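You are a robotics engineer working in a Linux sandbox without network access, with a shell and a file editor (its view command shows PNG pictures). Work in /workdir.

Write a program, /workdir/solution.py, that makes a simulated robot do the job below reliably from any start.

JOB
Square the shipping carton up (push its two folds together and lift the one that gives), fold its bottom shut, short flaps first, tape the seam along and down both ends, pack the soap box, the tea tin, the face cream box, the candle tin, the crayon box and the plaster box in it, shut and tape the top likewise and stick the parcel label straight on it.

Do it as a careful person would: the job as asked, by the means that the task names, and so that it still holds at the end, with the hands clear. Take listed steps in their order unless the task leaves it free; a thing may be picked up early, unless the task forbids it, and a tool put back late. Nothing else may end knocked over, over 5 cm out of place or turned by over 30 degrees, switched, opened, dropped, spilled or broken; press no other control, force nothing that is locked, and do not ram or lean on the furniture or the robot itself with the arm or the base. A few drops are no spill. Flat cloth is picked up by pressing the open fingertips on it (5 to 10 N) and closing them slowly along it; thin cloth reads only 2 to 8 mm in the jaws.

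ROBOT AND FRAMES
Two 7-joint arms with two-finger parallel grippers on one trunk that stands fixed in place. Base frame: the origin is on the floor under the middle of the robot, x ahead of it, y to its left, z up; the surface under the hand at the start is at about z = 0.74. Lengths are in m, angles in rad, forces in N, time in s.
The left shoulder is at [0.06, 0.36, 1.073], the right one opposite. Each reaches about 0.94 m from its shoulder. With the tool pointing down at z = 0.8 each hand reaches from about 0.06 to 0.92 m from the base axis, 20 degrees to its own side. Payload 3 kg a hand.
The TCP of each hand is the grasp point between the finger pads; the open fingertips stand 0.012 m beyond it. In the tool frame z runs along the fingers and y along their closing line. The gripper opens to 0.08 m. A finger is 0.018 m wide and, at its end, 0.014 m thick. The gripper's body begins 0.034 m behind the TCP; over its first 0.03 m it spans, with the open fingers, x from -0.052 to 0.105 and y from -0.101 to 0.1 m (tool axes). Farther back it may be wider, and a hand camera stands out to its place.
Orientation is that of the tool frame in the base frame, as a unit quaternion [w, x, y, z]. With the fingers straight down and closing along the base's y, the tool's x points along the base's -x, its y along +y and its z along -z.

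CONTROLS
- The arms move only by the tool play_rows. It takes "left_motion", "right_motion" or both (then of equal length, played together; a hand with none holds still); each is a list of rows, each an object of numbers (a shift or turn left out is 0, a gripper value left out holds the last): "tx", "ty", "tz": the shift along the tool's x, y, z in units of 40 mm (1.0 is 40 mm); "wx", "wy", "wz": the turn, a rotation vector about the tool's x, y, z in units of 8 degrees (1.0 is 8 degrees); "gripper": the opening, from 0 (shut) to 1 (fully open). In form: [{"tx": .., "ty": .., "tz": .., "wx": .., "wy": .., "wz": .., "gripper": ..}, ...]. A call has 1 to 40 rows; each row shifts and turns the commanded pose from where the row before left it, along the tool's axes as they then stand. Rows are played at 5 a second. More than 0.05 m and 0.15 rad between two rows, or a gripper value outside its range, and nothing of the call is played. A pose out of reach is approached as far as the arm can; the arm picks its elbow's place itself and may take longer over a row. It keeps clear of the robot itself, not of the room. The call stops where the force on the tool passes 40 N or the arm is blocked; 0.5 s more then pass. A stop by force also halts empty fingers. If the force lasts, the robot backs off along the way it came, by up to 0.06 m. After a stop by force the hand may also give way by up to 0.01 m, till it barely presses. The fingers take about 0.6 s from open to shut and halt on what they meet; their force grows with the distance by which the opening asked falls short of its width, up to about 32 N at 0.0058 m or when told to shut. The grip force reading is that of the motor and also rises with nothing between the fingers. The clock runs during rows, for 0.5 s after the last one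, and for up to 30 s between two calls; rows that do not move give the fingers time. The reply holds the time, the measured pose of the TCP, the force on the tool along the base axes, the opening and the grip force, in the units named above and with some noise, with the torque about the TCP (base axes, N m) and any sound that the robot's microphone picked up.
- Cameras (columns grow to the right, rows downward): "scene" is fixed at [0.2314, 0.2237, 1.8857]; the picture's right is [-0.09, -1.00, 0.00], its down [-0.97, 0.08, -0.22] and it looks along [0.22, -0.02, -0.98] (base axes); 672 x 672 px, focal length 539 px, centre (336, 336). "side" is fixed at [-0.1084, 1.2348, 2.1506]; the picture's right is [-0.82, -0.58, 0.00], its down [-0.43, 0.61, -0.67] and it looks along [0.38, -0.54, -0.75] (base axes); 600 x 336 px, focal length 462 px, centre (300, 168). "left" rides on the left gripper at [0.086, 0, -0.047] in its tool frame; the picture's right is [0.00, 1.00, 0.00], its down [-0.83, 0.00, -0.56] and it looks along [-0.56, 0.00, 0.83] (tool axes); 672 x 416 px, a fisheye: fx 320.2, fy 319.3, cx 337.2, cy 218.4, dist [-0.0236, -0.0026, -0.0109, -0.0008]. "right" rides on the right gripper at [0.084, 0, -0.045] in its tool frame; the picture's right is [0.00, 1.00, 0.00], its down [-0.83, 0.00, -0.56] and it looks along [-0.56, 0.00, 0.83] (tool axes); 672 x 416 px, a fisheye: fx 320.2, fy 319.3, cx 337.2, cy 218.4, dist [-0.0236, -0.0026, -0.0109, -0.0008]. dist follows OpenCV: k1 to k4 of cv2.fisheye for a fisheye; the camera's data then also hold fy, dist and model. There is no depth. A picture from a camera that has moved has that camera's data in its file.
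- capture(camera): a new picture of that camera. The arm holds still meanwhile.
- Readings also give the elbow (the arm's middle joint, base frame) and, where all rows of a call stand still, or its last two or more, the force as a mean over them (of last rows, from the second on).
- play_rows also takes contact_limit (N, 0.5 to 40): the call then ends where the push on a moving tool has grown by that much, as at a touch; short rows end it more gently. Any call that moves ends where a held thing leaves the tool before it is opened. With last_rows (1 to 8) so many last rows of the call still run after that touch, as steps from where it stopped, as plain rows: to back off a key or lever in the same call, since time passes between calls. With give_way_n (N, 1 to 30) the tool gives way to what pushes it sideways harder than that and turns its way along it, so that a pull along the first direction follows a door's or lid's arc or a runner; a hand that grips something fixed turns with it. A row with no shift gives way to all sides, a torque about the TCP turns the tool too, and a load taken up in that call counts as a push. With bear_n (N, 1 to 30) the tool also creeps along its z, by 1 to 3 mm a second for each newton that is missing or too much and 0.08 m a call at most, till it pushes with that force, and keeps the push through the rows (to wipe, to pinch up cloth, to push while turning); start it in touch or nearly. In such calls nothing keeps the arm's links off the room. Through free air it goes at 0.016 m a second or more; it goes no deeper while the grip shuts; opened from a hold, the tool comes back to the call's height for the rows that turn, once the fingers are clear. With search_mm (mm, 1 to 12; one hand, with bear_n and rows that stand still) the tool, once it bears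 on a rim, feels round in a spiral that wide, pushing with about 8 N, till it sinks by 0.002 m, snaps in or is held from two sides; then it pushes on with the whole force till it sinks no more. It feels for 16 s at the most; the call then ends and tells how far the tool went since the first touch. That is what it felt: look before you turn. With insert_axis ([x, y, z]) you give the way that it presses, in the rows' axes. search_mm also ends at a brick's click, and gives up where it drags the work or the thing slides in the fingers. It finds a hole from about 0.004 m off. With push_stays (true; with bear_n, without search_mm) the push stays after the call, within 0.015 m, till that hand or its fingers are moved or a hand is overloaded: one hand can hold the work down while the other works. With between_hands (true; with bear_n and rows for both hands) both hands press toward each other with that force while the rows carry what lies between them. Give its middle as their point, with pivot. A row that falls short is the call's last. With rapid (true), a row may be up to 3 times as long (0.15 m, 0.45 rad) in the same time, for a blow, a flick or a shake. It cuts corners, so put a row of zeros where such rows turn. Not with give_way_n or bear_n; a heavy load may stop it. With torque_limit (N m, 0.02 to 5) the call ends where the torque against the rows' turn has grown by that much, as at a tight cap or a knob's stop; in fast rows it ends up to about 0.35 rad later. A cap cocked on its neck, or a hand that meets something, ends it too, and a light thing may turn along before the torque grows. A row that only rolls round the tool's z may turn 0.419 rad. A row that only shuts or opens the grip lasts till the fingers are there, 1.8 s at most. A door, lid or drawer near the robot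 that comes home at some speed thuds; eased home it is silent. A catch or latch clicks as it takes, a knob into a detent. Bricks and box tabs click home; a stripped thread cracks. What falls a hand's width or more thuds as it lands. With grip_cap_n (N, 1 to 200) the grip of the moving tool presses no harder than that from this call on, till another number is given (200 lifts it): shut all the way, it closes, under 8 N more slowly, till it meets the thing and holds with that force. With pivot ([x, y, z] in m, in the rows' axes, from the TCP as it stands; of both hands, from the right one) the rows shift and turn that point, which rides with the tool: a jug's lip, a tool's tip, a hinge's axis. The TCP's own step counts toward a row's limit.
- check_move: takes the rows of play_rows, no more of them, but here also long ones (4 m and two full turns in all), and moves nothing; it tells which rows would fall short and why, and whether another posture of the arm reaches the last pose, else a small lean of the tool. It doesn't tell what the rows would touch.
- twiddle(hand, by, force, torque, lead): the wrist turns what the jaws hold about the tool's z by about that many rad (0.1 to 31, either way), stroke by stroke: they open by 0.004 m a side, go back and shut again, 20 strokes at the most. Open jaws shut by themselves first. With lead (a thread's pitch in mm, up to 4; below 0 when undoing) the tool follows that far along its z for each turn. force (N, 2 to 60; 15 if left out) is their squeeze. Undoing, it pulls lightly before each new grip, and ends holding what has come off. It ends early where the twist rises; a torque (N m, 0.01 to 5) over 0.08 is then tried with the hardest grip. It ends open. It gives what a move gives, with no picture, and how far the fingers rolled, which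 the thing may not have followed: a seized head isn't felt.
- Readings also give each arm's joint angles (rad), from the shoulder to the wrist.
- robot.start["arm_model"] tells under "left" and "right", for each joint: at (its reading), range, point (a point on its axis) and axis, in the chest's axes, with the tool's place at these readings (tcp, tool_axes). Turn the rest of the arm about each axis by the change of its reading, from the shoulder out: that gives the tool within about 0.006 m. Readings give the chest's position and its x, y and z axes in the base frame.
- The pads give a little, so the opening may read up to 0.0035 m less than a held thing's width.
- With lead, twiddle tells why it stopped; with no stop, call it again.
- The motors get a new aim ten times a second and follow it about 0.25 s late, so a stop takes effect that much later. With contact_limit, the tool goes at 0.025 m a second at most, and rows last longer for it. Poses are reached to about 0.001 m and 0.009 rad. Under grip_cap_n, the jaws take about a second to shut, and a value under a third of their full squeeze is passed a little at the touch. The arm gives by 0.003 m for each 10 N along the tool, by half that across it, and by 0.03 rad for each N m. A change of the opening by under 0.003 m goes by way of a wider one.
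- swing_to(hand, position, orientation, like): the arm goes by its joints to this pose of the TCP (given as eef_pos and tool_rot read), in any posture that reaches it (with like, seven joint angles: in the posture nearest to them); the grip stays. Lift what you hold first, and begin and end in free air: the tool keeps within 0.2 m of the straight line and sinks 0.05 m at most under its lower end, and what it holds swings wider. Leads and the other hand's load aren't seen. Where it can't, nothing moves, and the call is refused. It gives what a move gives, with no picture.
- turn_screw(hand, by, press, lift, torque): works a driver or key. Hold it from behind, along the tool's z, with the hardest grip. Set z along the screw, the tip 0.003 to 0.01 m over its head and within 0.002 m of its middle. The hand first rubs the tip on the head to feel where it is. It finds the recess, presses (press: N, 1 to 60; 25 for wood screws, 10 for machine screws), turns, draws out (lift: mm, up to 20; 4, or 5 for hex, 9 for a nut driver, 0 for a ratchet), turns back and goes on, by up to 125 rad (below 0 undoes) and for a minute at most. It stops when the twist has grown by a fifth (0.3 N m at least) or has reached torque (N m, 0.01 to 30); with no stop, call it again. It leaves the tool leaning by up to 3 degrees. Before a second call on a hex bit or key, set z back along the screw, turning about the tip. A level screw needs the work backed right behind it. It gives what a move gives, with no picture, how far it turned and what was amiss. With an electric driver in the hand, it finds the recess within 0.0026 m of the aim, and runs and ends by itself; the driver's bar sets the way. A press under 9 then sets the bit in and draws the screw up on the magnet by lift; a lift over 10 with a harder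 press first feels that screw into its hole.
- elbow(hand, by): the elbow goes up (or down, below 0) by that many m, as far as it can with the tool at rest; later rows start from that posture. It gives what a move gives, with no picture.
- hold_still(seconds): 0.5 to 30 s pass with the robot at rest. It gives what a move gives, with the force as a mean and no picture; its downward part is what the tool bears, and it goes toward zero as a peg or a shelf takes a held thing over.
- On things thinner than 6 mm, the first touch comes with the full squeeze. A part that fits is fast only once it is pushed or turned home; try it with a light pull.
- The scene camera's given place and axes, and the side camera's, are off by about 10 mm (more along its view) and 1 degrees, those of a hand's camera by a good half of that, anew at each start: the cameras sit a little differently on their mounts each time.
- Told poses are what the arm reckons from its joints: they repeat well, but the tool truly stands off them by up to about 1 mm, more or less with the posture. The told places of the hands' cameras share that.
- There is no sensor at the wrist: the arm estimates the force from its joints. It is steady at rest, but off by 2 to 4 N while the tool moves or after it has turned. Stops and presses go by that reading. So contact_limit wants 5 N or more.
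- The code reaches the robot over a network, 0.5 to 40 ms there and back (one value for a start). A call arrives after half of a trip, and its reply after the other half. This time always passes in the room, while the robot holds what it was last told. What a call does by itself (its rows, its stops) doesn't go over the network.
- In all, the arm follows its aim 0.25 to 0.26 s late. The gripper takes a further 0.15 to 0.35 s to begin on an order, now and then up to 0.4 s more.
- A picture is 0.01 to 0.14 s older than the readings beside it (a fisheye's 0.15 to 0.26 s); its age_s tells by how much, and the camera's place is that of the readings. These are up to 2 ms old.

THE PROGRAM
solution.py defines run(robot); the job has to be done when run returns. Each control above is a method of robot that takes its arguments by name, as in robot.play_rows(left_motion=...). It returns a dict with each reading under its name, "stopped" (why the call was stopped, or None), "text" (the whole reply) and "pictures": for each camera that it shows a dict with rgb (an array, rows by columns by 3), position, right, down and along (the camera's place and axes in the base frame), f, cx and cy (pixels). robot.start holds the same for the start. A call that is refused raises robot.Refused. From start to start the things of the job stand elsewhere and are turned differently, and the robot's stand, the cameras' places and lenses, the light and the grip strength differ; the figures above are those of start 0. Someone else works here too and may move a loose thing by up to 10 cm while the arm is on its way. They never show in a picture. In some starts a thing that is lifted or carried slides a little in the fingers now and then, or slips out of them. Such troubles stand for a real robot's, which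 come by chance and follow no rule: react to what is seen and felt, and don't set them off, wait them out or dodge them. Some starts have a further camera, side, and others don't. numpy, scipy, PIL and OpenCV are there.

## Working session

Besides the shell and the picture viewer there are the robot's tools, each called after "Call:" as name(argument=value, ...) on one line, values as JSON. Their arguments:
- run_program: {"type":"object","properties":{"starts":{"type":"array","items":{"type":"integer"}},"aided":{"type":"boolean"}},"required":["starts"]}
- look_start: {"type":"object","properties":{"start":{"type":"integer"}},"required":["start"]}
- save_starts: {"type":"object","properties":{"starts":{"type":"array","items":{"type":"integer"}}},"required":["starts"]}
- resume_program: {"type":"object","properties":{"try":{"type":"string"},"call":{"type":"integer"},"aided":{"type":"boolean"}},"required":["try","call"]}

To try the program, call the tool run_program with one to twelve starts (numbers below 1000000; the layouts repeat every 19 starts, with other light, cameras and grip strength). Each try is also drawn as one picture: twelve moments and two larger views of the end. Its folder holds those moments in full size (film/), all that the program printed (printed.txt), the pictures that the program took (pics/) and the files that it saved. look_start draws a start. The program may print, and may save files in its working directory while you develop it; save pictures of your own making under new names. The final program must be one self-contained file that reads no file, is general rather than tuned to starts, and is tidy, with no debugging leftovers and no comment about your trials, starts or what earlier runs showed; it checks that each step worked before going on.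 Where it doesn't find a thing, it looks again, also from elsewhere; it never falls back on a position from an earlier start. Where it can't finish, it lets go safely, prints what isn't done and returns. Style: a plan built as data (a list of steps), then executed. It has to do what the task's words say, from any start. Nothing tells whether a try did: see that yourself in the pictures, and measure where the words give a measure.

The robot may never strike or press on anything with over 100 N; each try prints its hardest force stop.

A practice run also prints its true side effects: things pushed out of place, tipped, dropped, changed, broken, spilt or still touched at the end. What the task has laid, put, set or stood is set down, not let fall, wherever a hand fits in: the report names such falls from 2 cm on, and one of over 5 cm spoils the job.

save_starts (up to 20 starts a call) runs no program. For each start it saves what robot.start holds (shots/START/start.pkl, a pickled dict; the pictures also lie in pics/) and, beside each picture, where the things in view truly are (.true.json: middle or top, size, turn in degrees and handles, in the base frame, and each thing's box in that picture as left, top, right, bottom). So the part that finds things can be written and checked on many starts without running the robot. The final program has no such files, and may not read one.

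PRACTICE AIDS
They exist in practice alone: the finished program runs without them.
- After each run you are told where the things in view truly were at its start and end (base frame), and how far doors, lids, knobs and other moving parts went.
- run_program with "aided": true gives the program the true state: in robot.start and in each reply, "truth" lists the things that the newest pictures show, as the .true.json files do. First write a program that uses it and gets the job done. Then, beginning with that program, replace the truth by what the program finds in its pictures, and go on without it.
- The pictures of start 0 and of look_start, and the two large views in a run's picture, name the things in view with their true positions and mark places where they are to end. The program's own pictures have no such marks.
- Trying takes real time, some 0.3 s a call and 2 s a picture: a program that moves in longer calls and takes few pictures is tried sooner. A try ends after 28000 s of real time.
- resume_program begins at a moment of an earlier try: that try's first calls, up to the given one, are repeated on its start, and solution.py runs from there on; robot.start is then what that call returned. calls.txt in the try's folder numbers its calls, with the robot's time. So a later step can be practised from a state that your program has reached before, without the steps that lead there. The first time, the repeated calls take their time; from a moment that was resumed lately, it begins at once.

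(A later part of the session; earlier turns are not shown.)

```bash
cd /workdir && wc -l src/*.py && sed -n 1,330p src/h_job.py
```

```text
   218 src/a_base.py
   496 src/b_arm.py
   296 src/c_view.py
   272 src/d_find.py
    32 src/e_room.py
    23 src/f_eyes.py
   191 src/g_poses.py
  1035 src/h_job.py
  2563 total


# ---------------------------------------------------------------------------- the job

# Where the left and right hand look over the table from: x, y, z, yaw, pitch, roll.
ROUND = (((0.42, 0.45, 1.12, 0, 0, 0), (0.42, -0.12, 1.12, 0, 0, 0)),
         ((0.50, 0.50, 1.08, 0, 40, 0), (0.52, 0.05, 1.08, 0, 32, 0)),
         ((0.50, 0.62, 1.08, -20, 15, -30), (0.50, -0.10, 1.10, -45, 10, -25)),
         ((0.50, 0.32, 1.10, 45, 10, 25), (0.52, -0.28, 1.06, 0, 40, 0)),
         ((0.52, 0.20, 1.10, -30, 25, 0), (0.45, -0.20, 1.10, 30, 15, 15)))
SQUEEZE = 0.0085
LIGHT_HOLD = 0.0195  # an opening at which the tape gun can swing in the fingers
WAIST = shift(z=-0.04) @ turn(Z, -90)  # midway between hands on the carton's long walls


def hands_at(*poses):
    return np.concatenate([placed(tool, hand_balls()) for tool in poses])


def shifts(*distances):
    return [distance * vec(cos(angle), sin(angle), 0) for distance in distances for angle in range(0, 360, 15)]


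def border_balls(corners):
    return np.pad(outline(corners, 0.025)[:, 0], ((0, 0), (0, 1)))


# The right hand and wrist beyond the upright carton's far end, in the frame of the carton's foot.
TAPING_HAND = np.concatenate([placed(lifted(tool, UPRIGHT_RIM - TABLE), np.r_[hand_balls(), [(0, 0, -0.21, 0.075)]])
                              for tool in (*TAPE_APPROACH, *TAPE_CLIMB)])


class Job:
    """The steps of the job, and what is known of the things."""

    def __init__(self, robot):
        self.rig = Rig(robot)
        self.eyes = Eyes(self.rig)
        self.table = self.tray = self.leaflet = self.gun = self.label = self.flat = self.carton = None
        self.gun_home = self.carton_home = self.pinch = None
        self.gun_lost, self.rescues = False, 0
        self.gun_slip = pose()  # how far the gun has slid along its handle, in the tool's frame
        self.items = {}  # those that are still to be packed, by name
        self.jumbled = False  # whether something in the carton may lie out of its place
        self.otherwise = []  # other ways in which the carton may stand
        self.put_down = {}  # for each hand that holds something, how to put that down
        self.tries, self.flaws = Counter(), []

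    # ------------------------------------------------------------------------ looking

    def look_round(self, aside):
        views = []
        for stations in ROUND:
            self.rig.reach(*(pose(vec(x, y, z) + aside) @ turn(X, roll) @ turn(Z, yaw) @ turn(Y, pitch) @ DOWN
                             for x, y, z, yaw, pitch, roll in stations))
            views += self.eyes.take()
        return views

    def survey(self):
        """Looks over the table, and again from elsewhere while something is missing."""
        views = []
        for aside in ((0, 0, 0), (0.03, 0.07, -0.03), (-0.04, -0.04, 0.05)):
            views += self.look_round(aside)
            missing = self.take_stock(self.eyes.calibrate(views))
            if not missing:
                return
        raise Trouble("not found: " + ", ".join(missing))

    def take_stock(self, views):
        """Finds everything in these views; returns the names of what is not there."""
        top = TopView(views, TABLE + 0.005)
        self.table, self.leaflet = find_table(top), find_leaflet(top)
        area = table_area(self.table)
        self.flat, self.gun, self.label = (find(views, **area) for find in (find_flat, find_gun, find_label))
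        self.items = {item.name: find_item([item], views, **area) for item in ITEMS}
        things = {"leaflet": self.leaflet, "carton": self.flat, "tape gun": self.gun, "label": self.label, **self.items}
        missing = [name for name, place in things.items() if place is None]
        if not missing:
            self.tray = find_tray(views, [item.place for item in self.items.values()])
            self.rig.room = {**furniture(self.table), "tray": tray_boxes(self.tray), "gun": gun_boxes(self.gun),
                             "leaflet": leaflet_boxes(self.leaflet), "feeder": feeder_boxes(self.label),
                             "items": [item.box() for item in self.items.values()]}
        return missing

    def locate(self, name, find, near, *hands):
        """Finds a thing from where these hands are or, failing that, from elsewhere."""
        found = find(self.eyes.snap(*hands))
        for bearing, slope in ((45, 60), (75, 50), (30, 40)):
            if found is None:
                for hand in hands:
                    with suppress(Trouble):
                        bearings = -own_side(hand) * (bearing - vec(0, 45, 90))
                        self.rig.reach(**{hand: self.vantage(hand, near[:3, 3], bearings, [slope], [0.42])})
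                found = find(self.eyes.snap(*hands))
        if found is None:
            raise Trouble(f"the {name} is not to be seen")
        return found

    def vantage(self, hand, target, bearings, slopes, distances):
        """A pose to look at the target from that suits the arm; earlier choices are preferred."""
        ways = [[look_pose(target, *choice)] for choice in itertools.product(bearings, slopes, distances)]
        gaps = [clearance(hands_at(*way), self.rig.boxes()) for way in ways]
        return self.rig.easiest(hand, ways, [10 * max(0.02 - gap, 0) + k / 500 for k, gap in enumerate(gaps)])

    def expect(self, carton, *otherwise):
        self.carton, self.otherwise, self.rig.room["carton"] = carton, otherwise, carton.boxes()

    def watch(self, hand, distance=0.36):
        middle = apply(self.carton.frame, (0, 0, -0.03))
        bearing = np.interp(middle[0], (0.40, 0.52), (-88, -60)) if hand == "left" else 60
        return look_pose(middle, bearing, 45, distance)

    def locate_carton(self, *hands):
        guesses = [self.carton, *self.otherwise]
        self.expect(self.locate("carton", lambda views: find_carton(views, *guesses), self.carton.frame, *hands))
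        return self.carton

    def see_carton(self):
        self.rig.reach(*map(self.watch, HANDS))
        return self.locate_carton(*HANDS)

    def see_flaps_again(self):
        """Looks at the carton, whose flaps may have sprung back."""
        sprung = self.carton._replace(upper=np.minimum(self.carton.upper, (70, 70, 50, 50)), taped=False)
        self.expect(self.carton, sprung, *self.otherwise[-4:])
        return self.see_carton()

    # ------------------------------------------------------------------------ after a trouble

    def lift_clear(self, *hands):
        rig = self.rig
        rig.retreat(**{hand: lifted(rig.aim[hand], np.clip(TABLE + 0.33 - rig.aim[hand][2, 3], 0, 0.2))
                       for hand in hands}, speed=0.08)

    def let_go(self, *hands):
        """Puts down what these hands hold, opens them and lifts them clear."""
        rig = self.rig
        for hand in hands:
            if hand in self.put_down:
                self.put_down[hand]()
                self.release(hand, rig.opening(hand) + 0.014)
            elif rig.opening(hand) < 0.06:
                rig.jaws(hand, rig.opening(hand) + 0.01)
        self.lift_clear(*hands)

    def release(self, hand, opening):
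        self.rig.jaws(hand, opening)
        self.rig.load[hand] = NO_BALLS
        del self.put_down[hand]

    def recover(self, keeps):
        """Frees the hands, but for one that keeps its hold, and sees that gun and carton are in their places."""
        if self.gun_lost:
            keeps = None
        self.let_go(*(hand for hand in HANDS if hand != keeps))
        if self.carton and not keeps:
            self.see_flaps_again()
            if self.gun_lost and self.rescues < 3:
                self.rescues += 1
                self.rescue_gun()
                self.see_flaps_again()
            if self.astray():
                self.bring()

    def astray(self, distance=0.03, angle=7):
        if self.carton_home is None:
            return False
        return np.greater(apart(self.carton.frame, self.carton_home), (distance, angle)).any()

    # ------------------------------------------------------------------------ choosing places

    def free_spot(self, balls, near, yaws, inset, extra=lambda spot: 0):
        """A frame on the table, close to the given one, at which the balls are clear of everything."""
        edge, others = self.table[0, 3], self.rig.boxes(but=("table", "carton", "shelf", "stand"))
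        places = np.array(list(itertools.product(max(edge + inset, 0.45) + np.arange(0, 0.13, 0.01),
                                                 near[1, 3] + np.arange(-0.2, 0.201, 0.01), [TABLE], [0])))
        spots = []
        for yaw in yaws:
            gaps = clearance(placed(turn(Z, yaw), balls) + places[:, None], others)
            costs = (norm(places[:, :2] - near[:2, 3], axis=1) + abs(wrap(yaw - yaw_of(near))) / 400
                     + 15 * np.maximum(0.008 - gaps, 0) + 2 * np.maximum(0.025 - gaps, 0))
            spots += [(costs[k], level(*places[k, :3], yaw)) for k in np.argsort(costs)[[0, 1, 2, 4, 7, 11, 17, 25, 35]]]
        return min(spots, key=lambda spot: spot[0] + extra(spot[1]))[1]

    def work_spot(self):
        """Where the right arm can run the tape gun over the carton from end to end."""
        left, right = (self.rig.arms[hand].shoulder[:2] for hand in HANDS)
        others = self.rig.boxes(but=("table", "carton", "stand"))
        walls = border_balls(oblong(-0.125, -0.09, 0.125, 0.09, 0.015))

        def cost(spot):
            return (abs(norm(spot[:2, 3] - right) - 0.625) + abs(spot[1, 3] - 0.05) / 3
                    + np.interp(norm(spot[:2, 3] - left), (0.33, 0.38, 0.42, 0.6, 0.8), (0.8, 0.04, 0, 0, 0.2))
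                    + 2 * max(self.table[0, 3] + 0.115 - spot[0, 3], 0)
                    + 10 * max(0.01 - clearance(placed(spot, TAPING_HAND), self.rig.room["leaflet"]), 0)
                    + 10 * max(0.045 - clearance(placed(spot, walls), others), 0))

        return min((level(*right, TABLE, bearing) @ shift(distance) @ turn(Z, yaw) for bearing in range(28, 62)
                    for distance, yaw in ((0.595, -44), (0.61, -44), (0.625, -45), (0.64, -46))), key=cost)

    def nudge_leaflet(self):
        """Pushes the leaflet back a little by its foot, if it stands where the taping hand has to go."""
        rig, middle = self.rig, shift(0.095)
        home = self.leaflet @ middle
        for _ in range(2):
            hand = placed(self.work_spot(), TAPING_HAND)
            lack, spare = -clearance(hand, rig.room["leaflet"]), 0.041 - apart(self.leaflet @ middle, home)[0]
            if min(lack, spare) < 0.005:
                return
            aside = np.clip(2 * placed(inv(self.leaflet), hand)[:, 1].mean(), -0.185, 0.185)
            most = spare * (1 + (aside / 0.23) ** 2)  # pushed near an end, it turns, and its middle moves less
            before, pushed = (self.leaflet @ fingertip((0.018 + x, aside, 0.05), turn(Y, -32) @ DOWN, -FINGER_WIDTH / 2)
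                              for x in (-0.025, min(lack + 0.025, most)))
            rig.reach(left=[before, pushed], jaws={"left": 0})
            rig.go(left=pushed, contact_limit=12)
            rig.go(left=[before, lifted(before, 0.1)])
            self.survey()

    # ------------------------------------------------------------------------ setting the carton up

    def see_flat(self):
        middle, yaws = self.flat @ shift(WIDTH / 2), [yaw_of(self.flat)]
        self.flat = self.locate("flat carton", lambda views: find_flat(views, yaws, **around(middle, 0.36)),
                                middle, *HANDS)
        return self.flat

    def left_span(self, middle):
        """How far the left arm is unfolded when it takes hold of the opened carton, which lies on its side."""
        return self.rig.arms["left"].span(lifted(middle, 0.04) @ squeeze_pose(-1, LENGTH / 2 + 0.04, 30))

    def widest_angle(self, flat):
        """To what angle, up to the creases' limit, the right arm can push the short walls over."""
        return np.interp(self.rig.arms["right"].span(flat @ raise_pose(135)), (0.79, 0.83), (135, 115))

    def lay_out(self):
        """Slides the flat carton to where both hands have room at its folds."""
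        rig = self.rig
        if self.carton and self.carton.skew < 75:
            return
        self.carton, rig.room["carton"] = None, []
        border = border_balls(oblong(-0.122, -0.138, 0.292, 0.138, 0.01))
        needed = np.concatenate([border, hands_at(stop_pose(-0.01), raise_pose(2, 0, -0.01))])
        middle = shift(WIDTH / 2)

        def cost(spot):
            way = [placed(between(self.flat @ middle, spot, share) @ inv(middle), border) for share in sweep(0, 1, 0.1)]
            gaps = clearance(np.array(way), rig.boxes(but=("table", "carton", "stand")))
            overhang = self.table[0, 3] - apply(spot, (-0.205, -0.07, 0))[0]
            return (15 * max(min(gaps[0], 0.012) - gaps.min(), overhang, 0) + (yaw_of(spot) + 90) ** 2 / 4000
                    + 6 * max(0.325 - self.left_span(spot @ shift(-0.1, 0, WIDTH / 2)), 0)
                    - self.widest_angle(spot @ inv(middle)) / 50)

        spot = self.free_spot(placed(inv(middle), needed), self.flat @ middle, range(-110, -64, 5), 0.12, cost)
        slant = np.clip((-90 - yaw_of(self.flat)) / 3, -22, 22)

        def hands(*stations):
            return {hand: [lifted(drag_pose(hand, between(self.flat @ middle, spot, share) @ inv(middle), slant), z)
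                           for share, z in stations] for hand in HANDS}

        rig.reach(**hands((0, 0.2)), jaws=dict.fromkeys(HANDS, 0.004))
        self.see_flat()
        slide = [(share, -0.004) for share in sweep(0, 1, 1 / (1 + apart(self.flat, spot)[1] // 10))]
        rig.reach(**hands((0, 0.012), *slide))
        rig.go(**hands(slide[0]), speed=0.025)
        rig.go(**hands(*slide), speed=0.05)
        rig.rise(*HANDS)
        self.flat = spot @ inv(middle)
        rig.reach(self.flat @ shift(0.03, 0, 0.22) @ stop_pose(0),
                  self.flat @ shift(-0.02, -0.05, 0.22) @ raise_pose(2, 0), jaws={"left": 0.03, "right": OPEN})
        if apart(self.see_flat() @ middle, spot)[0] > 0.02:
            raise Trouble("the flat carton has not followed the hands")

    def square(self):
        """Pushes the folds together, lifts the right one, and bends the creases past square."""
        rig, flat, angle = self.rig, self.flat, 12

        def arc(start, end):
            return [flat @ raise_pose(a) for a in sweep(start, end, 5)]

        if self.carton is None:
            left, right = flat @ stop_pose(-0.01), flat @ raise_pose(2, 0.0005, -0.01)
        elif abs(self.carton.skew) > 12:
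            angle = 90 - self.carton.skew
            flat = self.carton.frame @ inv(Carton.lying(shift(drift(angle)), angle).frame)
            flat[2, 3] = TABLE
            left, right = flat @ stop_pose(-0.01), flat @ raise_pose(angle, press=-0.012)
        else:
            return
        rig.room["carton"], last = [], self.widest_angle(flat)
        rig.reach([lifted(left, 0.17 if self.carton else 0.03), left], [lifted(right, 0.03), right, *arc(angle, last)],
                  jaws={"left": 0.03, "right": OPEN})
        rig.go(lifted(left, 0.012), lifted(right, 0.006), speed=0.08)
        for lift in (0.0005, 0.0012, 0.0019):  # higher, if the fingertips catch on the table
            if rig.go(lifted(np.array([left, flat @ stop_pose(0.008)]), lift),
                      [right, right if self.carton else flat @ raise_pose(2, 0.0005)], speed=0.01, contact_limit=JOLT):
                break
        if self.carton is None:
            rig.go(right=[flat @ raise_pose(a, 0.0005) for a in (5, 8, 12, 16, 20, 25, 30, 35, 40)], speed=0.04)
            rig.wait(1)
            rig.go(right=[flat @ raise_pose(*at) for at in ((30, 0.001, -0.002), (20, 0.003, -0.008),
                                                            (12, 0.007, -0.012))], speed=0.08)
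        self.expect(Carton.lying(flat @ shift(0.045), 88), *(Carton.lying(flat, a) for a in (68, 48, 28, 4)))
        rig.go(right=arc(angle, 90), speed=0.08)
        rig.retreat(left=[flat @ shift(-x, 0, z) @ stop_pose(0) for x, z in ((0.02, 0.02), (0.05, 0.1))])
        rig.reach(left=flat @ shift(-0.07, 0.07, 0.21) @ stop_pose(0))
        rig.go(right=arc(95, last - 7), speed=0.08)
        rig.go(right=arc(last - 4, last), contact_limit=15)
        rig.wait(4)
        rig.go(right=arc(last - 5, 85) + [flat @ shift(0.02, 0, 0.05) @ raise_pose(85, 0)], speed=0.12)
        if abs(self.see_carton().skew) > 12:
            raise Trouble("the carton is not square")

    def tumble(self, start, end, half, first, last, rename=lambda carton: carton):
        """Both hands squeeze the carton, lift it, and roll it by swinging from the first angle to the last.

        start and end are level frames midway between the hands, with x toward the right hand.
        """
        rig, before = self.rig, self.carton
        after = rename(before._replace(frame=end @ turn(X, last - first) @ inv(start) @ before.frame))
        high = [lifted(frame, 0.005 if first == last else TABLE + 0.21 - frame[2, 3]) for frame in (start, end)]
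        carry = [(between(*high, share), -SQUEEZE, first + (last - first) * share) for share in sweep(0, 1, 1 / 12)]

        def hands(*stations):
            return {hand: [frame @ squeeze_pose(side, half + gap, angle) for frame, gap, angle in stations]
                    for hand, side in zip(HANDS, (-1, 1))}

        def squeeze():
            return (rig.force("right") - rig.force("left")) @ start[:3, 0] / 2

        def set_down(frame, angle, *by_way_of):
```

```bash
cd /workdir && cat src/g_poses.py; ls runs/072_start68 runs/072_start68/film; cat runs/072_start68/calls.txt | sed -n 36,46p | cut -c1-300
```

```text
# ---------------------------------------------------------------------------- the hands' poses
# Each is given in the frame of the thing worked on; side is -1 or 1 along the axis in question.


def fingertip(point, facing, x=0.0, y=0.0):
    """The pose that has the spot (x, y) of the plane through the fingertips' ends at point."""
    return pose(point) @ facing @ shift(-x, -y, -TIP)


def drag_pose(hand, flat, slant):
    """In the base frame: a hand with its fingertips on the flat carton, on a line that slants to its length.

    It leans to its own side, the more so if the other hand is ahead of it or behind it; the left
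    one also leans away from a shoulder that is near, and the right one toward one that is far.
    """
    own, row = own_side(hand), flat @ shift(0.07) @ turn(Z, slant)
    point = apply(row, (-0.105, 0, 0.011) if hand == "left" else (0.105, 0, FLAT_TOP))
    outward = np.interp(point[0], (0.40, 0.52, 0.62, 0.74), (20, 0, 0, 0) if hand == "left" else (0, 0, 0, -15))
    facing = turn(Y, outward) @ turn(X, -(15 + 10 * row[0, 0] ** 2) * own) @ axes(-Z, own * Y)
    return fingertip(point, facing, x=FINGER_WIDTH / 2, y=own * FINGER)


def stop_pose(press):
    """The left hand, with the edges of its fingertips against the lower layer of the left fold."""
    return fingertip((press - LENGTH / 2, 0, 0.0028), turn(Y, -10) @ DOWN, x=-FINGER_WIDTH / 2)


def drift(angle):
    """How far the left hand's body has shifted the carton, once the left wall has risen against it."""
    return np.interp(angle, (55, 90), (0, 0.021))


def raise_pose(angle, under=None, press=None):
    """The right hand, when the short walls stand at angle.

    The outer finger pushes and lifts the right fold, with its tip this far under the crease;
    the inner fingertip bears on the top once that is over 0.0104.
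    """
    if under is None:
        under = np.interp(angle, (20, 80, 92), (0.007, 0.0104, 0.0135))
    if press is None:
        press = np.interp(angle, (2, 8, 20, 40, 88, 100), (0.004, 0.011, 0.009, 0.005, 0.005, 0.002))
    beyond = max(CARD * sin(angle) - 0.001, 0) * (under > CARD) - under * min(cos(angle), 0) / sin(angle)
    point = (LENGTH / 2 + drift(angle) + WIDTH * cos(angle) + beyond - press, 0, CARD + WIDTH * sin(angle) - under)
    return fingertip(point, turn(Y, 10) @ axes(-Z, -Y), y=-OPEN / 2)


def squeeze_pose(side, half, swing):
    """Open fingertips on a wall; both hands swing about the x axis to tumble the carton."""
    facing = turn(X, swing) @ turn(Y, 40 * side) @ axes(-Z, side * X)
    return fingertip(side * half * X, facing, x=-FINGER_WIDTH / 2)


def flap_point(flaps, side, angle, radius, outside=0.0):
    """A point on the middle line of a flap that is folded inward by angle."""
    out = side * flaps.out
    return (out * (flaps.hinge - radius * sin(angle) + outside * cos(angle))
            + Z * (flaps.height + radius * cos(angle) + outside * sin(angle)))


def nudge_point(flaps, side, angle, radius):
    """Where the tip of an upright finger is that holds a flap at angle from outside."""
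    if angle >= 0:
        return flap_point(flaps, side, angle, radius, CARD / 2)
    return flap_point(flaps, side, angle, flaps.length, CARD / 2) - (flaps.length - radius) * Z


def bend_pose(hand, flaps, side, angle, inward):
    """An open hand whose inner finger folds a flap inward, or draws it outward.

    At a short flap it leans to its own side, and turns its camera clear of the long flap there.
    """
    own = own_side(hand)
    facing = turn(X, -18 * own) @ turn(Z, -8 * own * side) @ axes(-Z, own * Y) if flaps is SHORT else DOWN
    if inward:
        point = nudge_point(flaps, side, angle, np.interp(angle, (0, 60, 90, 135), (0.058, 0.04, 0.032, 0.036)))
        finger = OPEN / 2 + np.interp(angle, (85, 100), (FINGER, 0))
    else:
        point, finger = flap_point(flaps, side, angle, 0.055, -CARD / 2), OPEN / 2
    return fingertip(point + 0.045 * X * (flaps is LONG), facing, y=-side * math.copysign(finger, facing[:3, 1] @ flaps.out))


def pin_pose():
    """The left hand, leaning away, with a finger on the end of each short flap."""
    return fingertip((0, -0.01, -0.002), turn(X, -35) @ axes(-Z, -Y), x=-FINGER_WIDTH / 2)


def push_pose(angle):
    """The shut right hand, leaning, on the edge and at last on the face of the right long flap."""
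    lower = -0.005 if angle <= 45 else 0.0145
    return fingertip(flap_point(LONG, -1, angle, 0.079 - lower, CARD / 2) + 0.078 * X,
                     turn(X, 45 - 0.6 * min(angle, 0)) @ axes(-Z, X), y=lower) @ turn(Z, 30)


def hold_pose(angle):
    """The open left hand folds the left long flap with one finger, and ends with one on each flap."""
    finger = np.interp(angle, (75, 90), (0.03, 0.03 + FINGER / 2))
    radius = np.interp(angle, (0, 60), (0.062, 0.05))
    along, lean = (np.interp(angle, (30, 80), ends) for ends in ((-0.04, -0.052), (18, 0)))
    return fingertip(nudge_point(LONG, 1, angle, radius) + along * X, turn(Y, lean) @ DOWN, -FINGER_WIDTH / 2, finger)


def brace_pose():
    """The left hand, leaning away, on the far flap beside the tape's track."""
    return fingertip((0, 0.072, CARD / 2), turn(X, -40) @ axes(-Z, Y), x=FINGER_WIDTH / 2)


GUN_GRIP = shift(0.04, 0, -0.015) @ DOWN
GUN_SHAPE = np.array(beads((-0.045, 0, 0), (0.06, 0, 0), 0.02) + beads((0.18, -0.01, 0), ROLLER, 0.026)
                     + [(*point, 0.028) for point in disc(ROLL * (1, 1, 0), 0.03)[::6]])
GUN_STRAIGHT = placed(inv(GUN_GRIP), GUN_SHAPE)
GUN_SAGGING = np.concatenate([GUN_STRAIGHT, placed(turn(Y, 28), GUN_STRAIGHT)])


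def gun_pose(x, z, lean, wring=0):
    """The right hand when the gun's roller is at (x, 0, z) and it leans toward -x, the way it runs.

    Wringing the hand further than the gun can follow presses the roller on a wall.
    """
    return shift(x, 0, z) @ turn(Y, -lean) @ axes(-Y, -Z) @ pose(-ROLLER) @ GUN_GRIP @ turn(Z, -wring)


def gun_track(*stations):
    return np.array([gun_pose(*station) for station in stations])


# Swinging the gun's side against the right wall undoes any sag in the fingers.
GUN_STRAIGHTEN = np.array([shift(y=-WIDTH / 2 - CARD - 0.029 - gap) @ gun_pose(x, z, -12) @ turn(Y, -swing)
                           for gap, x, z, swing in ((0.015, 0.08, 0.03, 36), (0.015, 0.08, -0.025, 36),
                                                    (0.008, 0.08, -0.025, 4), (0.002, 0.08, -0.025, 0),
                                                    (0.012, 0.08, -0.025, 0), (0.012, 0.155, -0.025, 0))])
TAPE_APPROACH = gun_track((0.155, -0.028, -20), (0.142, -0.053, -34))
TAPE_CLIMB = gun_track((0.134, -0.053, -35, -6), (0.134, -0.015, -30, -7), (0.134, -0.002, -12, -6),
                       (0.132, 0.009, 0, -2), (0.126, 0.017, 0), (0.115, 0.018, 0))
TAPE_TOUCH, TAPE_ONSET = gun_track((0.115, 0.0137, 0), (0.097, 0.0105, 0))
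TAPE_FAR_HALF = gun_track((0.08, 0.0105, -8), (0.05, 0.0105, -17), (0.02, 0.0105, -25))
TAPE_NEAR_HALF = gun_track(*((0.02 - 0.147 * k, 0.010, 72 * k - 25) for k in sweep(0.08, 1, 0.08)))
TAPE_DESCENT = gun_track((-0.139, 0.004, 49), (-0.142, -0.008, 53), (-0.138, -0.016, 55, 1), (-0.135, -0.022, 55, 4),
                         (-0.135, -0.036, 55, 9), (-0.135, -0.056, 55, 13))
TAPE_CUT = gun_track((-0.135, -0.056, 45, 13), (-0.138, -0.053, 37, 13), (-0.140, -0.050, 32, 13))
TAPE_CUT_HARDER = gun_track((-0.137, -0.050, 27, 15), (-0.133, -0.054, 22, 15), (-0.128, -0.060, 22, 15))
TAPE_LEAVE = gun_track((-0.16, -0.05, 32, 9), (-0.165, 0.04, 22, 6))
TAPE_TRACK = np.concatenate([GUN_STRAIGHTEN, TAPE_APPROACH, TAPE_CLIMB, TAPE_FAR_HALF, TAPE_NEAR_HALF,
                             TAPE_DESCENT, TAPE_CUT, TAPE_LEAVE])


def rescue(gun, home, lean, spin):
    """The right hand's paths that take a fallen gun up and lay it at home, and its shape in the tool's frame.

    Held lightly by its end, the gun swings down in the fingers, and can be laid over on either face.
    """
    flip = 180 * (gun[2, 2] < 0)
    grip = gun @ shift(-0.04) @ turn(X, flip) @ turn(Y, -lean) @ DOWN @ turn(Z, spin)
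    stations = [(0.19, 0.34), (0.19, 0.293), *((0.155 - 0.294 * cos(a), 0.294 * sin(a)) for a in sweep(90, 35, 11)),
                (-0.04, 0.05), (-0.04, 0.028)]
    return ([grip @ shift(z=-0.06), grip, level(*grip[:3, 3] + 0.31 * Z, yaw_of(gun) + spin) @ DOWN],
            [home @ shift(x, 0, z + TABLE - GUN_HEIGHT) @ turn(Y, -100 * z) @ DOWN @ turn(Z, spin + flip)
             for x, z in stations],
            placed(turn(Z, spin + flip) @ turn(Y, -90) @ shift(0.04), GUN_SHAPE))


def scoop_pose(x, z, opening=0.0):
    """The right hand at the label's near end, with the tip of its lower finger's pad at (x, 0, z)."""
    return fingertip((x, 0, z), turn(Y, 50) @ axes(X, Y), y=-opening / 2)


# The lower finger lifts the label's end, so that the jaws shut clear of the feeder's lip.
LABEL_JAWS, LABEL_RAISED = 0.03, 0.016
LABEL_SCOOP = np.array([scoop_pose(x, z, LABEL_JAWS) for x, z in (
    (-0.09, 0.05), (-0.09, -0.011), (-0.051, -0.012), (-0.046, 0.004), (-0.11, 0.07), (-0.11, 0.13))])
LABEL_PINCH, LABEL_PLACE = scoop_pose(-0.038, 0.003), shift(0, -0.043, CARD / 2)


def look_pose(target, bearing, slope, distance):
    """The hand whose camera faces along bearing and slope, and has the target above its fingers."""
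    facing = turn(Z, bearing) @ turn(Y, slope - 64) @ DOWN
    eye = target - distance * vec(cos(bearing) * cos(slope), sin(bearing) * cos(slope), -sin(slope))
    return pose(eye) @ facing @ shift(-0.085, 0, 0.046)


def item_pose(item, x, z, lean=0):
    """The left hand over an item's line in the carton: x and lean toward its end, z above the floor.

    The hand fills the carton's length, so it keeps near the middle, and is pitched so that its
    camera clears the left wall.
    """
    across, pitch = (0.030, 26) if item.side > 0 else (-0.029, -3)
    return (shift(x * item.row, across, FLOOR - UPRIGHT_RIM + z) @ turn(Y, -lean * item.row)
            @ turn(X, pitch) @ axes(-Z, Y))
runs/072_start68:
calls.txt
film
film.png
log.txt
pics
printed.txt
shots.pkl
solution.py
states.pkl

runs/072_start68/film:
00_0s.png
01_41s.png
02_62s.png
03_82s.png
04_105s.png
05_126s.png
06_152s.png
07_183s.png
08_208s.png
09_249s.png
10_296s.png
11_316s.png
36 66.4 s play_rows
37 67.3 s play_rows
38 70.9 s play_rows
39 75.0 s play_rows
40 76.6 s hold_still
41 78.7 s play_rows
42 81.9 s play_rows
43 82.0 s capture
44 82.9 s play_rows
45 86.2 s play_rows
46 87.2 s play_rows
```

```bash
cd /workdir && cat src/b_arm.py
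```

```text
# ---------------------------------------------------------------------------- motion

TIP, FINGER_WIDTH, FINGER, OPEN = 0.012, 0.018, 0.014, 0.08
DOWN = axes(-Z, -X)
NO_BALLS = np.zeros((0, 4))
ROW_TIME, TOP_SPEED, TOP_SPIN = 0.2, 0.24, 42
GIVE = 0.00035  # how far an arm yields to each newton
JOLT = 35  # a touch of so many newtons ends a move that is meant to press


def other(hand):
    return HANDS[hand == "left"]


def own_side(hand):
    return 1 if hand == "left" else -1


def beads(a, b, radius):
    """Balls (x, y, z, radius) in a row; the robot and its load are modelled by these."""
    count = int(norm(np.subtract(a, b)) / radius * 1.2) + 2
    return [(*centre, radius) for centre in np.linspace(a, b, count)]


def placed(frame, balls):
    return np.column_stack([apply(frame, balls[:, :3]), balls[:, 3]])


def clearances(balls, boxes):
    return np.min([box.distance(balls[..., :3]) for box in boxes], axis=0) - balls[..., 3]


def clearance(balls, boxes):
    return clearances(balls, boxes).min(-1)


def spacing(one, two):
    a, b = one[..., :, None, :], two[..., None, :, :]
    return (norm(a[..., :3] - b[..., :3], axis=-1) - a[..., 3] - b[..., 3]).min((-1, -2))


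def hand_balls(opening=OPEN):
    fingers = [(0, side * (opening / 2 + y), z, radius) for side in (-1, 1)
               for y, z, radius in ((0.007, 0.002, 0.011), (0.016, -0.02, 0.013))]
    return np.array(fingers + beads((0, -0.08, -0.056), (0, 0.08, -0.056), 0.024)
                    + beads((0, -0.075, -0.08), (0, 0.075, -0.08), 0.031)
                    + [(-0.034, 0, -0.064, 0.024), (0.089, 0, -0.057, 0.017), (0.052, 0, -0.082, 0.014)])


def steps(start, path, speed=TOP_SPEED, spin=TOP_SPIN):
    """The poses, one for each row, that lead from start through the path."""
    return [between(a, b, share) for a, b in zip([start, *path], path)
            for share in np.linspace(0, 1, row_count(a, b, speed, spin) + 1)[1:]]


def row_count(a, b, speed, spin):
    distance, angle = apart(a, b)
    return max(1, math.ceil(max(distance / speed, angle / spin) / ROW_TIME - 1e-6))


def by_hand(*paths):
    """For each hand that has a pose or a path, a list of poses."""
    return {hand: list(np.reshape(path, (-1, 4, 4))) for hand, path in zip(HANDS, paths) if path is not None}


def in_step(*series):
    """The series made equally long: a shorter one waits at its end."""
    times = np.arange(max(map(len, series)))
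    return [each[np.minimum(times, len(each) - 1)] for each in series]


class Arm:
    """A model of one arm, to foresee its joints.  Joints come as arrays of n postures by 7."""

    JOINTS = ((0, 0, 0), (0, 0, -90), (0, 0.316, 90), (0.0825, 0, 90),
              (-0.0825, 0.384, -90), (0, 0, 90), (0.088, 0, 90), (0, 0.207, 0))
    EASY = vec(-0.5, 0, 2.2, 0, 1.2)
    LINKS = (beads((0, 0, -0.3), (0, 0, -0.05), 0.07),
             beads((0, 0, -0.07), (0, 0, 0.07), 0.06) + beads((0, -0.07, 0.03), (0, -0.16, 0), 0.06),
             beads((0, 0, -0.14), (0, 0, -0.07), 0.06) + beads((0.03, 0.03, -0.04), (0.08, 0.05, 0), 0.056),
             beads((0, 0, -0.06), (0, 0, 0.06), 0.056) + beads((-0.04, 0.04, 0.03), (-0.0825, 0.1, 0), 0.056),
             beads((0, 0, -0.28), (0, 0, -0.21), 0.056) + beads((0, 0.06, -0.17), (0, 0.085, -0.05), 0.032)
             + beads((0, 0.04, 0), (0, 0.075, 0), 0.058),
             beads((0, 0, -0.01), (0, 0, 0.015), 0.048) + beads((0.088, 0.04, 0), (0.088, -0.015, 0), 0.045),
             beads((0, 0, 0.03), (0, 0, 0.075), 0.043) + beads((0.03, 0.03, 0.082), (0.05, 0.05, 0.082), 0.024))
    AT_SHOULDER = len(LINKS[0]) + 4

    def __init__(self, hand, model, chest):
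        self.mirror = m = 1 if hand == "right" else -1
        self.signs = vec(m, 1, m, -1, m, -1, m)
        self.zeros = vec(0, 0, 0, 0, 0, 4, m, 4 - m) * math.pi / 4
        self.low, self.high = np.transpose(model["range"])
        self.shoulder = vec(*chest) + model["point"][0]
        self.offsets = [turn(X, twist) @ shift(a, 0, d) for a, d, twist in self.JOINTS]
        self.shape = np.concatenate([link * (vec(1, 1, m, 1) if k % 2 else vec(1, m, 1, 1))
                                     for k, link in enumerate(self.LINKS)])
        self.owner = [k for k, link in enumerate(self.LINKS) for _ in link]

    def frames(self, joints):
        angles = np.pad(joints * self.signs, ((0, 0), (0, 1))) + self.zeros
        spins = np.tile(np.eye(4), angles.shape + (1, 1))
        spins[..., 0, 0] = spins[..., 1, 1] = np.cos(angles)
        spins[..., 1, 0], spins[..., 0, 1] = np.sin(angles), -np.sin(angles)
        frame = pose(self.shoulder)
        for k, offset in enumerate(self.offsets):
            spins[:, k] = frame = frame @ offset @ spins[:, k]
        return spins

    def balls(self, joints, carried=NO_BALLS):
        """The links, and with them what is carried in the tool's frame."""
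        shape = np.concatenate([self.shape, carried])
        frames = self.frames(joints)[:, self.owner + [7] * len(carried)]
        centres = np.einsum("nkij,kj->nki", frames[..., :3, :3], shape[:, :3]) + frames[..., :3, 3]
        return np.concatenate([centres, np.broadcast_to(shape[:, 3:], centres.shape[:2] + (1,))], -1)

    def span(self, tool):
        """How far the wrist is from the shoulder."""
        return norm(apply(tool, (0, 0, -0.207)) - self.shoulder)

    def margin(self, joints):
        return np.minimum(joints - self.low, self.high - joints).min(-1)

    def follow(self, joints, path):
        """The joints along a path, when they move as little as they can, and the worst miss."""
        trail, miss = [], np.zeros(len(joints))
        for goal in path:
            for _ in range(3):
                frames = self.frames(joints)
                tool, spin = frames[:, 7], frames[:, :7, :3, 2] * self.signs[:, None]
                twist = goal[:3, :3] @ tool[:, :3, :3].transpose(0, 2, 1)
                twist = (twist - twist.transpose(0, 2, 1))[:, (2, 0, 1), (1, 2, 0)] / 2
                error = np.concatenate([goal[:3, 3] - tool[:, :3, 3], twist], 1)
                rates = np.concatenate([np.cross(spin, tool[:, None, :3, 3] - frames[:, :7, :3, 3]), spin], 2)
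                for _ in range(2):
                    damped = rates.transpose(0, 2, 1) @ rates + 1e-4 * np.eye(6)
                    change = (rates @ np.linalg.solve(damped, error[..., None]))[..., 0]
                    rates[(joints + change < self.low) | (joints + change > self.high)] = 0
                change /= np.maximum(1, np.abs(change).max(1, keepdims=True) / 0.4)
                joints = np.clip(joints + change, self.low, self.high)
            miss = np.maximum(miss, norm(error, axis=1))
            trail.append(joints)
        return np.array(trail), miss

    def postures(self, tool):
        """Postures all round the elbow's circle that put the tool at this pose."""
        m, z = self.mirror, tool[:3, 2]
        q7 = np.linspace(self.low[6], self.high[6], 400)
        x6 = -np.cos(q7)[:, None] * tool[:3, 0] + np.sin(m * q7)[:, None] * tool[:3, 1]
        wrist = tool[:3, 3] - 0.207 * z - 0.088 * x6 - self.shoulder
        span, way = norm(wrist, axis=1), unit(wrist)
        upper, fore = math.hypot(0.316, 0.0825), math.hypot(0.384, 0.0825)
        found = []
        with np.errstate(invalid="ignore"):
            at_wrist, at_shoulder = (np.arccos((a * a + span ** 2 - b * b) / (2 * a * span)) + math.asin(0.0825 / a)
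                                     for a, b in ((fore, upper), (upper, fore)))
            aside, ahead = (way * x6).sum(1), way @ z
            for flip in (1, -1):
                q6 = np.arctan2(aside, ahead) + flip * np.arccos(np.cos(at_wrist) / np.hypot(aside, ahead))
                z5 = np.cos(q6)[:, None] * z + np.sin(q6)[:, None] * x6
                z4, z6 = unit(np.cross(way, z5)), np.cross(x6, z)
                z3 = np.cos(at_shoulder)[:, None] * way - np.sin(at_shoulder)[:, None] * np.cross(z4, way)
                q5 = np.arctan2((np.cross(z4, z6) * z5).sum(1), (z4 * z6).sum(1))
                for lean in (1, -1):
                    q1 = np.arctan2(lean * z3[:, 1], lean * z3[:, 0])
                    z2 = np.column_stack([-np.sin(q1), np.cos(q1), 0 * q1])
                    q3 = np.arctan2((np.cross(z2, z4) * z3).sum(1), (z2 * z4).sum(1))
                    found.append(np.column_stack([m * q1, lean * np.arccos(z3[:, 2]), m * q3,
                                                  at_wrist + at_shoulder, m * q5, q6, q7]))
            found = np.concatenate(found)
            return found[(self.margin(found) > 0) & (np.abs(found[:, 2]) < 1.6)]


# How a hand gets somewhere: rows, swings to postures, more rows; the joints foreseen on the way
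# and at each pose of the path that follows.
Way = namedtuple("Way", "strain before swings after trail work path", defaults=[None] * 6)


class Rig:
    """Moves the hands through poses given in the base frame."""

    def __init__(self, robot):
        self.robot, self.reply = robot, robot.start
        self.arms = {h: Arm(h, robot.start["arm_model"][h], robot.start["chest position"]) for h in HANDS}
        self.aim = {hand: self.tool(hand) for hand in HANDS}
        self.load = {hand: NO_BALLS for hand in HANDS}
        self.room = furniture(shift(0.2, 0.69, TABLE))  # at its tightest, till it has been seen
        self.heard = []
        self.most_strain = 0.6  # where the room leaves no way so easy, the margins are narrowed
        self.jolted = set()  # hands whose aim is unsure, since they were stopped under a push

    def tool(self, hand):
        w, x, y, z = self.reply[hand + "_tool_rot"]
        return pose(self.reply[hand + "_eef_pos"], Rotation.from_quat([x, y, z, w]).as_matrix())

    def joints(self, hand):
        return np.array([self.reply[hand + "_joint angles"]])

    def force(self, hand):
        return vec(*self.reply[hand + "_force"])

    def opening(self, hand):
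        return self.reply[hand + "_opening"]

    def boxes(self, but=()):
        return [box for name, boxes in self.room.items() if name not in but for box in boxes]

    def carried(self, hand):
        return np.concatenate([hand_balls(self.opening(hand)), self.load[hand]])

    def body(self, hand, joints=None):
        return self.arms[hand].balls(self.joints(hand) if joints is None else joints, self.carried(hand))

    def note(self, reply):
        self.reply = reply
        for text in reply["text"].splitlines():
            if text.startswith("heard:"):
                self.heard += text[6:].replace(",", " ").split()

    def wait(self, seconds=0.5):
        self.note(self.robot.hold_still(seconds=seconds))

    def jaws(self, hand, opening):
        self.note(self.robot.play_rows(**{hand + "_motion": [{"gripper": min(opening / OPEN, 1)}]}))
        return self.opening(hand)

    def play(self, poses, jaws=None, **options):
        """Plays a row for each pose.  False if it ended at a touch that was asked for."""
        count = max(map(len, poses.values()))
        for first in range(0, count, 40):
            motions = {}
            for hand, path in poses.items():
                rows = motions[hand + "_motion"] = []
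                for k in range(first, min(first + 40, count)):
                    goal = path[min(k, len(path) - 1)]
                    step, self.aim[hand] = inv(self.aim[hand]) @ goal, goal
                    values = np.r_[step[:3, 3] / 0.04, Rotation.from_matrix(step[:3, :3]).as_rotvec(True) / 8]
                    rows.append(dict(zip(("tx", "ty", "tz", "wx", "wy", "wz"), values.tolist())))
                    if jaws and hand in jaws:
                        rows[-1]["gripper"] = min(jaws[hand] / OPEN, 1)
            self.note(self.robot.play_rows(**motions, **options))
            stop = self.reply["stopped"]
            if stop or any(apart(self.tool(hand), self.aim[hand])[0] > 0.025 for hand in poses):
                self.halt(poses)
                if "contact_limit" in options:
                    return False
                raise Trouble(stop) if stop else FellShort("an arm fell short")
        return True

    def halt(self, hands):
        """These hands stay where they got to.  A lost load also stops the other one, which takes up its aim again."""
        idle = {hand: [self.aim[hand]] for hand in HANDS
                if hand not in hands and "left the tool" in (self.reply["stopped"] or "")}
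        self.aim.update({hand: self.tool(hand) for hand in (*hands, *idle)})
        self.jolted.update(hands)
        if idle:
            self.play(idle)

    def go(self, left=None, right=None, speed=TOP_SPEED, spin=TOP_SPIN, jaws=None, **options):
        """Moves straight from pose to pose; two hands keep in step."""
        paths = by_hand(left, right)
        poses = {hand: [self.aim[hand]] for hand in paths}
        for k in range(max(map(len, paths.values()))):
            legs = {hand: (poses[hand][-1], path[min(k, len(path) - 1)]) for hand, path in paths.items()}
            count = max(row_count(a, b, speed, spin) for a, b in legs.values())
            for hand, (a, b) in legs.items():
                poses[hand] += [between(a, b, (n + 1) / count) for n in range(count)]
        return self.play({hand: path[1:] for hand, path in poses.items()}, jaws, **options)

    def rise(self, *hands, by=0.06, **options):
        self.go(**{hand: shift(z=by) @ self.aim[hand] for hand in hands}, **options)

    def retreat(self, **paths):
        """Backs off along a path, as far as the arm can follow it."""
        with suppress(FellShort):
            self.go(**paths)

    def bear(self, hand, onto, force):
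        """Lowers the hand onto a level face, till it presses with about this force."""
        self.go(**{hand: lifted(onto, 0.004)}, speed=0.08)
        wanted = self.force(hand)[2] + force
        self.go(**{hand: lifted(onto, -0.002)}, speed=0.015, contact_limit=JOLT)
        for _ in range(5):
            missing = wanted - self.force(hand)[2]
            if missing > 2:
                self.rise(hand, by=-min(GIVE * missing, 0.004), speed=0.012, contact_limit=JOLT)

    def reach(self, left=None, right=None, jaws=None):
        """Brings the hands through free air to where their paths begin, in postures that suit the paths."""
        paths = by_hand(left, right)
        unsure = {hand for hand in self.jolted & set(paths) if not len(self.load[hand])}
        self.jolted -= unsure

        def off():
            return [hand for hand, path in paths.items()
                    if apart(self.tool(hand), path[0])[0] > (0.002 if hand in unsure else 0.006)]

        for _ in range(3):
            with suppress(FellShort):
                self.travel(self.ways(paths), jaws)
            for _ in range(2):
                if off():
                    self.wait()
            if not off():
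                return
            self.aim.update({hand: self.tool(hand) for hand in off()})
            unsure.clear()
        raise FellShort("an arm does not get to its work")

    def ways(self, paths):
        """A way for each hand; the first is planned anew if it leaves the second no room."""
        ways = {}
        for hand in [*paths, *paths][:2 * len(paths) - 1]:
            if hand not in ways or ways[other(hand)].strain > 0.1:
                work = ways[other(hand)].work if ways else None if len(paths) == 2 else self.joints(other(hand))
                ways[hand] = self.way(hand, paths[hand], len(paths) == 1, work)
        for hand, way in ways.items():
            if way.strain > self.most_strain:
                self.most_strain = min(self.most_strain + 0.2, 1)
                raise Trouble(f"the {hand} arm finds no clear way")
        return ways

    def travel(self, ways, jaws):
        """Both hands go together if they keep clear of each other so, else one after the other."""
        groups = [tuple(ways)]
        if len(ways) == 2:
            one, two = (self.body(hand, ways[hand].trail) for hand in HANDS)
            together = spacing(*in_step(one, two))
            if together.min() < min(0.03, *together[[0, -1]]) - 0.005 or any(way.swings for way in ways.values()):
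                left_first = min(spacing(one, two[0]).min(), spacing(one[-1], two).min())
                right_first = min(spacing(one[0], two).min(), spacing(one, two[-1]).min())
                groups = [("left",), ("right",)][::1 if left_first > right_first else -1]
                if max(left_first, right_first) < min(0.005, *together[[0, -1]]) - 0.002:
                    for hand, in groups:
                        self.travel(self.ways({hand: ways[hand].path}), jaws)
                    return
        for group in groups:
            if any(ways[hand].before for hand in group):
                self.play({hand: ways[hand].before for hand in group}, jaws)
            for hand in group:
                for posture in ways[hand].swings:
                    self.swing(hand, posture)
                if ways[hand].after:
                    self.play({hand: ways[hand].after}, jaws)

    def swing(self, hand, posture, splits=2):
        """Goes to a posture by the joints; in parts, and at last by rows, where a swing is refused.

        A swing that bulges far is split as well, since the robot would take another way than the one foreseen.
        """
        tools = self.arms[hand].frames(np.linspace(self.joints(hand)[0], posture, 7))[:, 7]
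        track, (x, y, z, w) = tools[:, :3, 3], Rotation.from_matrix(tools[-1, :3, :3]).as_quat().tolist()
        chord = np.linspace(track[0], track[-1], len(track))
        if not splits or norm(track - chord, axis=1).max() < 0.14 and chord[:, 2].min() - track[:, 2].min() < 0.03:
            with suppress(self.robot.Refused):
                self.note(self.robot.swing_to(hand=hand, position=track[-1].tolist(), orientation=[w, x, y, z],
                                              like=posture.tolist()))
                self.aim[hand], stop = tools[-1], self.reply["stopped"]
                if not stop:
                    return
                self.halt([hand])
                raise Trouble(stop)
        if splits:
            self.swing(hand, (self.joints(hand)[0] + posture) / 2, splits - 1)
            self.swing(hand, posture, splits - 1)
        else:
            self.go(**{hand: tools[1:]})

    def strain(self, hand, trail, miss):
        """For each of n trails: 0 if it is followed well clear of the joints' ends and of the room."""
        arm = self.arms[hand]
        links = arm.balls(trail.reshape(-1, 7))[:, Arm.AT_SHOULDER:]
        room, carton = (clearance(links, boxes).reshape(trail.shape[:2]).min(0)
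                        for boxes in (self.boxes(but=("carton",)), self.room.get("carton") or self.room["table"]))
        return (50 * np.maximum(miss - 0.002, 0) + np.maximum(0.1 - arm.margin(trail).min(0), 0)
                + 10 * np.maximum(0.02 - room, 0) + 8 * np.clip(0.015 - carton, 0, 0.03))

    def effort(self, hand, path):
        """The least strain with which the arm can follow a path."""
        arm = self.arms[hand]
        ends = arm.postures(path[0])
        if not len(ends):
            return np.inf
        return self.strain(hand, *arm.follow(ends[::len(ends) // 20 + 1], steps(path[0], path))).min()

    def easiest(self, hand, paths, costs=None):
        """Of several paths, which may have costs of their own, the one that suits the arm best."""
        costs = np.add(costs or 0, [apart(self.aim[hand], path[0])[1] / 3000 for path in paths])
        least, best = np.inf, 0
        for k in np.argsort(costs):
            if costs[k] < least:
                least, best = min((least, best), (costs[k] + self.effort(hand, paths[k]), k))
        if least == np.inf:
            raise Trouble(f"the {hand} arm does not reach")
        return paths[best]

    def crowding(self, hand, trail, alone, every=1, room=0.025):
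        """0 for each trail that keeps as clear of the room, and of an arm that stays, as its ends allow."""
        balls = self.body(hand, trail.reshape(-1, 7)).reshape(*trail.shape[:-1], -1, 4)
        links = len(self.arms[hand].shape)
        parts = [clearances(balls[..., part, :][..., ::every, :], self.boxes())
                 for part in (slice(Arm.AT_SHOULDER, links), slice(links, None))]
        if alone:
            parts.append(spacing(balls[..., ::2 * every - 1, :], self.body(other(hand))[0, ::2 * every - 1])[..., None])

        def shortfall(gaps):
            ends = gaps[[0, -1]].min(0)
            wanted = np.minimum(ends, np.clip(ends.min(-1, keepdims=True), 0.003, room))
            return np.maximum(wanted - 0.003 - gaps.min(0), 0).max(-1)

        return 10 * sum(map(shortfall, parts))

    def jostling(self, hand, work, other_work):
        """0 if, at work, each arm's links keep clear of the other arm and its hand."""
        if other_work is None:
            return 0
        one, two = in_step(self.body(hand, work), self.body(other(hand), other_work))
        links = len(self.arms[hand].shape)
        gap = spacing(one[:, :links], two).min()
        if len(other_work) > 1:
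            gap = min(gap, spacing(one, two[:, :links]).min())
        return min(10 * max(0.02 - gap, 0), 0.4)

    def way(self, hand, path, alone, other_work):
        """The plainest way to the path's beginning that leaves the arm fit for the path."""
        marks = np.cumsum([len(steps(a, [b])) for a, b in zip([path[0], *path], path)])
        best, rows = Way(np.inf), steps(path[0], path)
        for enough, ways in ((0.03, self.ways_by_rows), (0.08, self.ways_by_swings)):
            for batch in ways(hand, rows, alone):
                for way in batch:
                    if way.strain < best.strain - 0.01:
                        work = way.work[marks - 1]
                        strain = (way.strain + self.crowding(hand, way.trail, alone)
                                  + self.jostling(hand, work, other_work))
                        if strain < best.strain - 0.01:
                            best = way._replace(strain=strain, work=work, path=path)
                if best.strain < enough:
                    return best
            if best.strain < 0.08:
                return best
        if best.work is None:
            raise Trouble(f"the {hand} arm does not reach")
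        return best

    def ways_by_rows(self, hand, work, alone):
        start = self.aim[hand]
        for route in self.routes(start, work[0]):
            rows = steps(start, route)
            gaps = clearance(np.array([placed(row, self.carried(hand)) for row in [start, *rows]]), self.boxes())
            if gaps.min() > min(0.025, *gaps[[0, -1]]) - 0.03:
                trail, miss = self.arms[hand].follow(self.joints(hand), [start] + rows + work)
                there = trail[:len(rows) + 1, 0]
                strain = self.strain(hand, trail[len(rows) // 3:], miss)[0] + max(abs(there[-1, 2]) - 1.2, 0)
                yield [Way(strain, rows, [], [], there, trail[len(there):, 0])]

    def ways_by_swings(self, hand, work, alone):
        """Straight swings first, then those by way of an easy posture, then by way of scattered ones."""
        arm, start, now = self.arms[hand], self.aim[hand], self.joints(hand)
        scatter = np.random.default_rng(0)
        for lift, tidy, spread in (*itertools.product((0.04, 0.1, 0.17), (0, 0.6), [0]), (0, 0.3, 0),
                                   (0.06, 0.4, 0.5), (0.14, 0.4, 0.6)):
            up, down = steps(start, [lifted(start, lift)]), steps(lifted(work[0], lift), work[:1])
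            ends = arm.postures(lifted(work[0], lift))
            rising, miss = arm.follow(now, up)
            if not len(ends) or lift and miss[0] > 0.004:
                continue
            ends = ends[::len(ends) // 50 + 1]
            trail, miss = arm.follow(ends, down + work)
            strains = (self.strain(hand, trail, miss) + 0.02 + (tidy + spread) / 40
                       + 0.02 * np.abs(trail[..., 2]).max(0) + 0.004 * norm(ends - now, axis=1))
            chosen = np.repeat(np.argsort(strains)[:24], 8 if spread else 1)
            middles = (rising[-1] + ends[chosen]) / 2 + scatter.normal(0, spread, (len(chosen), 7))
            middles[:, 1:6] += tidy * (Arm.EASY - middles[:, 1:6])
            middles = np.clip(middles, arm.low + 0.03, arm.high - 0.03)
            swings = np.concatenate([np.linspace(rising[-1], middles, 9), np.linspace(middles, ends[chosen], 9)[1:]])
            strains = np.maximum(strains[chosen], self.strain(hand, swings[3:], 0) + 0.03)
            wide = self.crowding(hand, swings, alone, every=2, room=0.06)
            yield [Way(strains[k] + wide[k] / 10, up, [middles[k], ends[chosen[k]]][not tidy:], down,
                       np.concatenate([now, rising[:, 0], swings[:, k], trail[:len(down), chosen[k]]]),
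                       trail[len(down):, chosen[k]]) for k in np.argsort(strains + wide)[:24]]

    @staticmethod
    def routes(start, goal):
        """Straight, then ever higher, then drawn in toward the robot; turning either way round."""
        spin = Rotation.from_matrix(goal[:3, :3] @ start[:3, :3].T).as_rotvec(True)[2]
        rounds = [0, -math.copysign(360, spin)][:1 + (abs(spin) > 50)]
        top = max(start[2, 3], goal[2, 3])
        for rise, draw in ((None, 0), (0, 0), (0.07, 0), (0.14, 0), (0.04, 0.12), (0.22, 0)):
            a, b = (end if rise is None else shift(z=top + rise - end[2, 3]) @ end for end in (start, goal))
            for extra in rounds:
                middle = [between(a, b, share) for share in (1 / 3, 2 / 3)]
                middle = [pose(m[:3, 3] - draw * X, turn(Z, extra * (k + 1) / 3)[:3, :3] @ m[:3, :3])
                          for k, m in enumerate(middle) if extra or draw]
                route = [start, a, *middle, b, goal]
                yield [to for at, to in zip(route, route[1:]) if not np.allclose(at, to)] or [goal]
```

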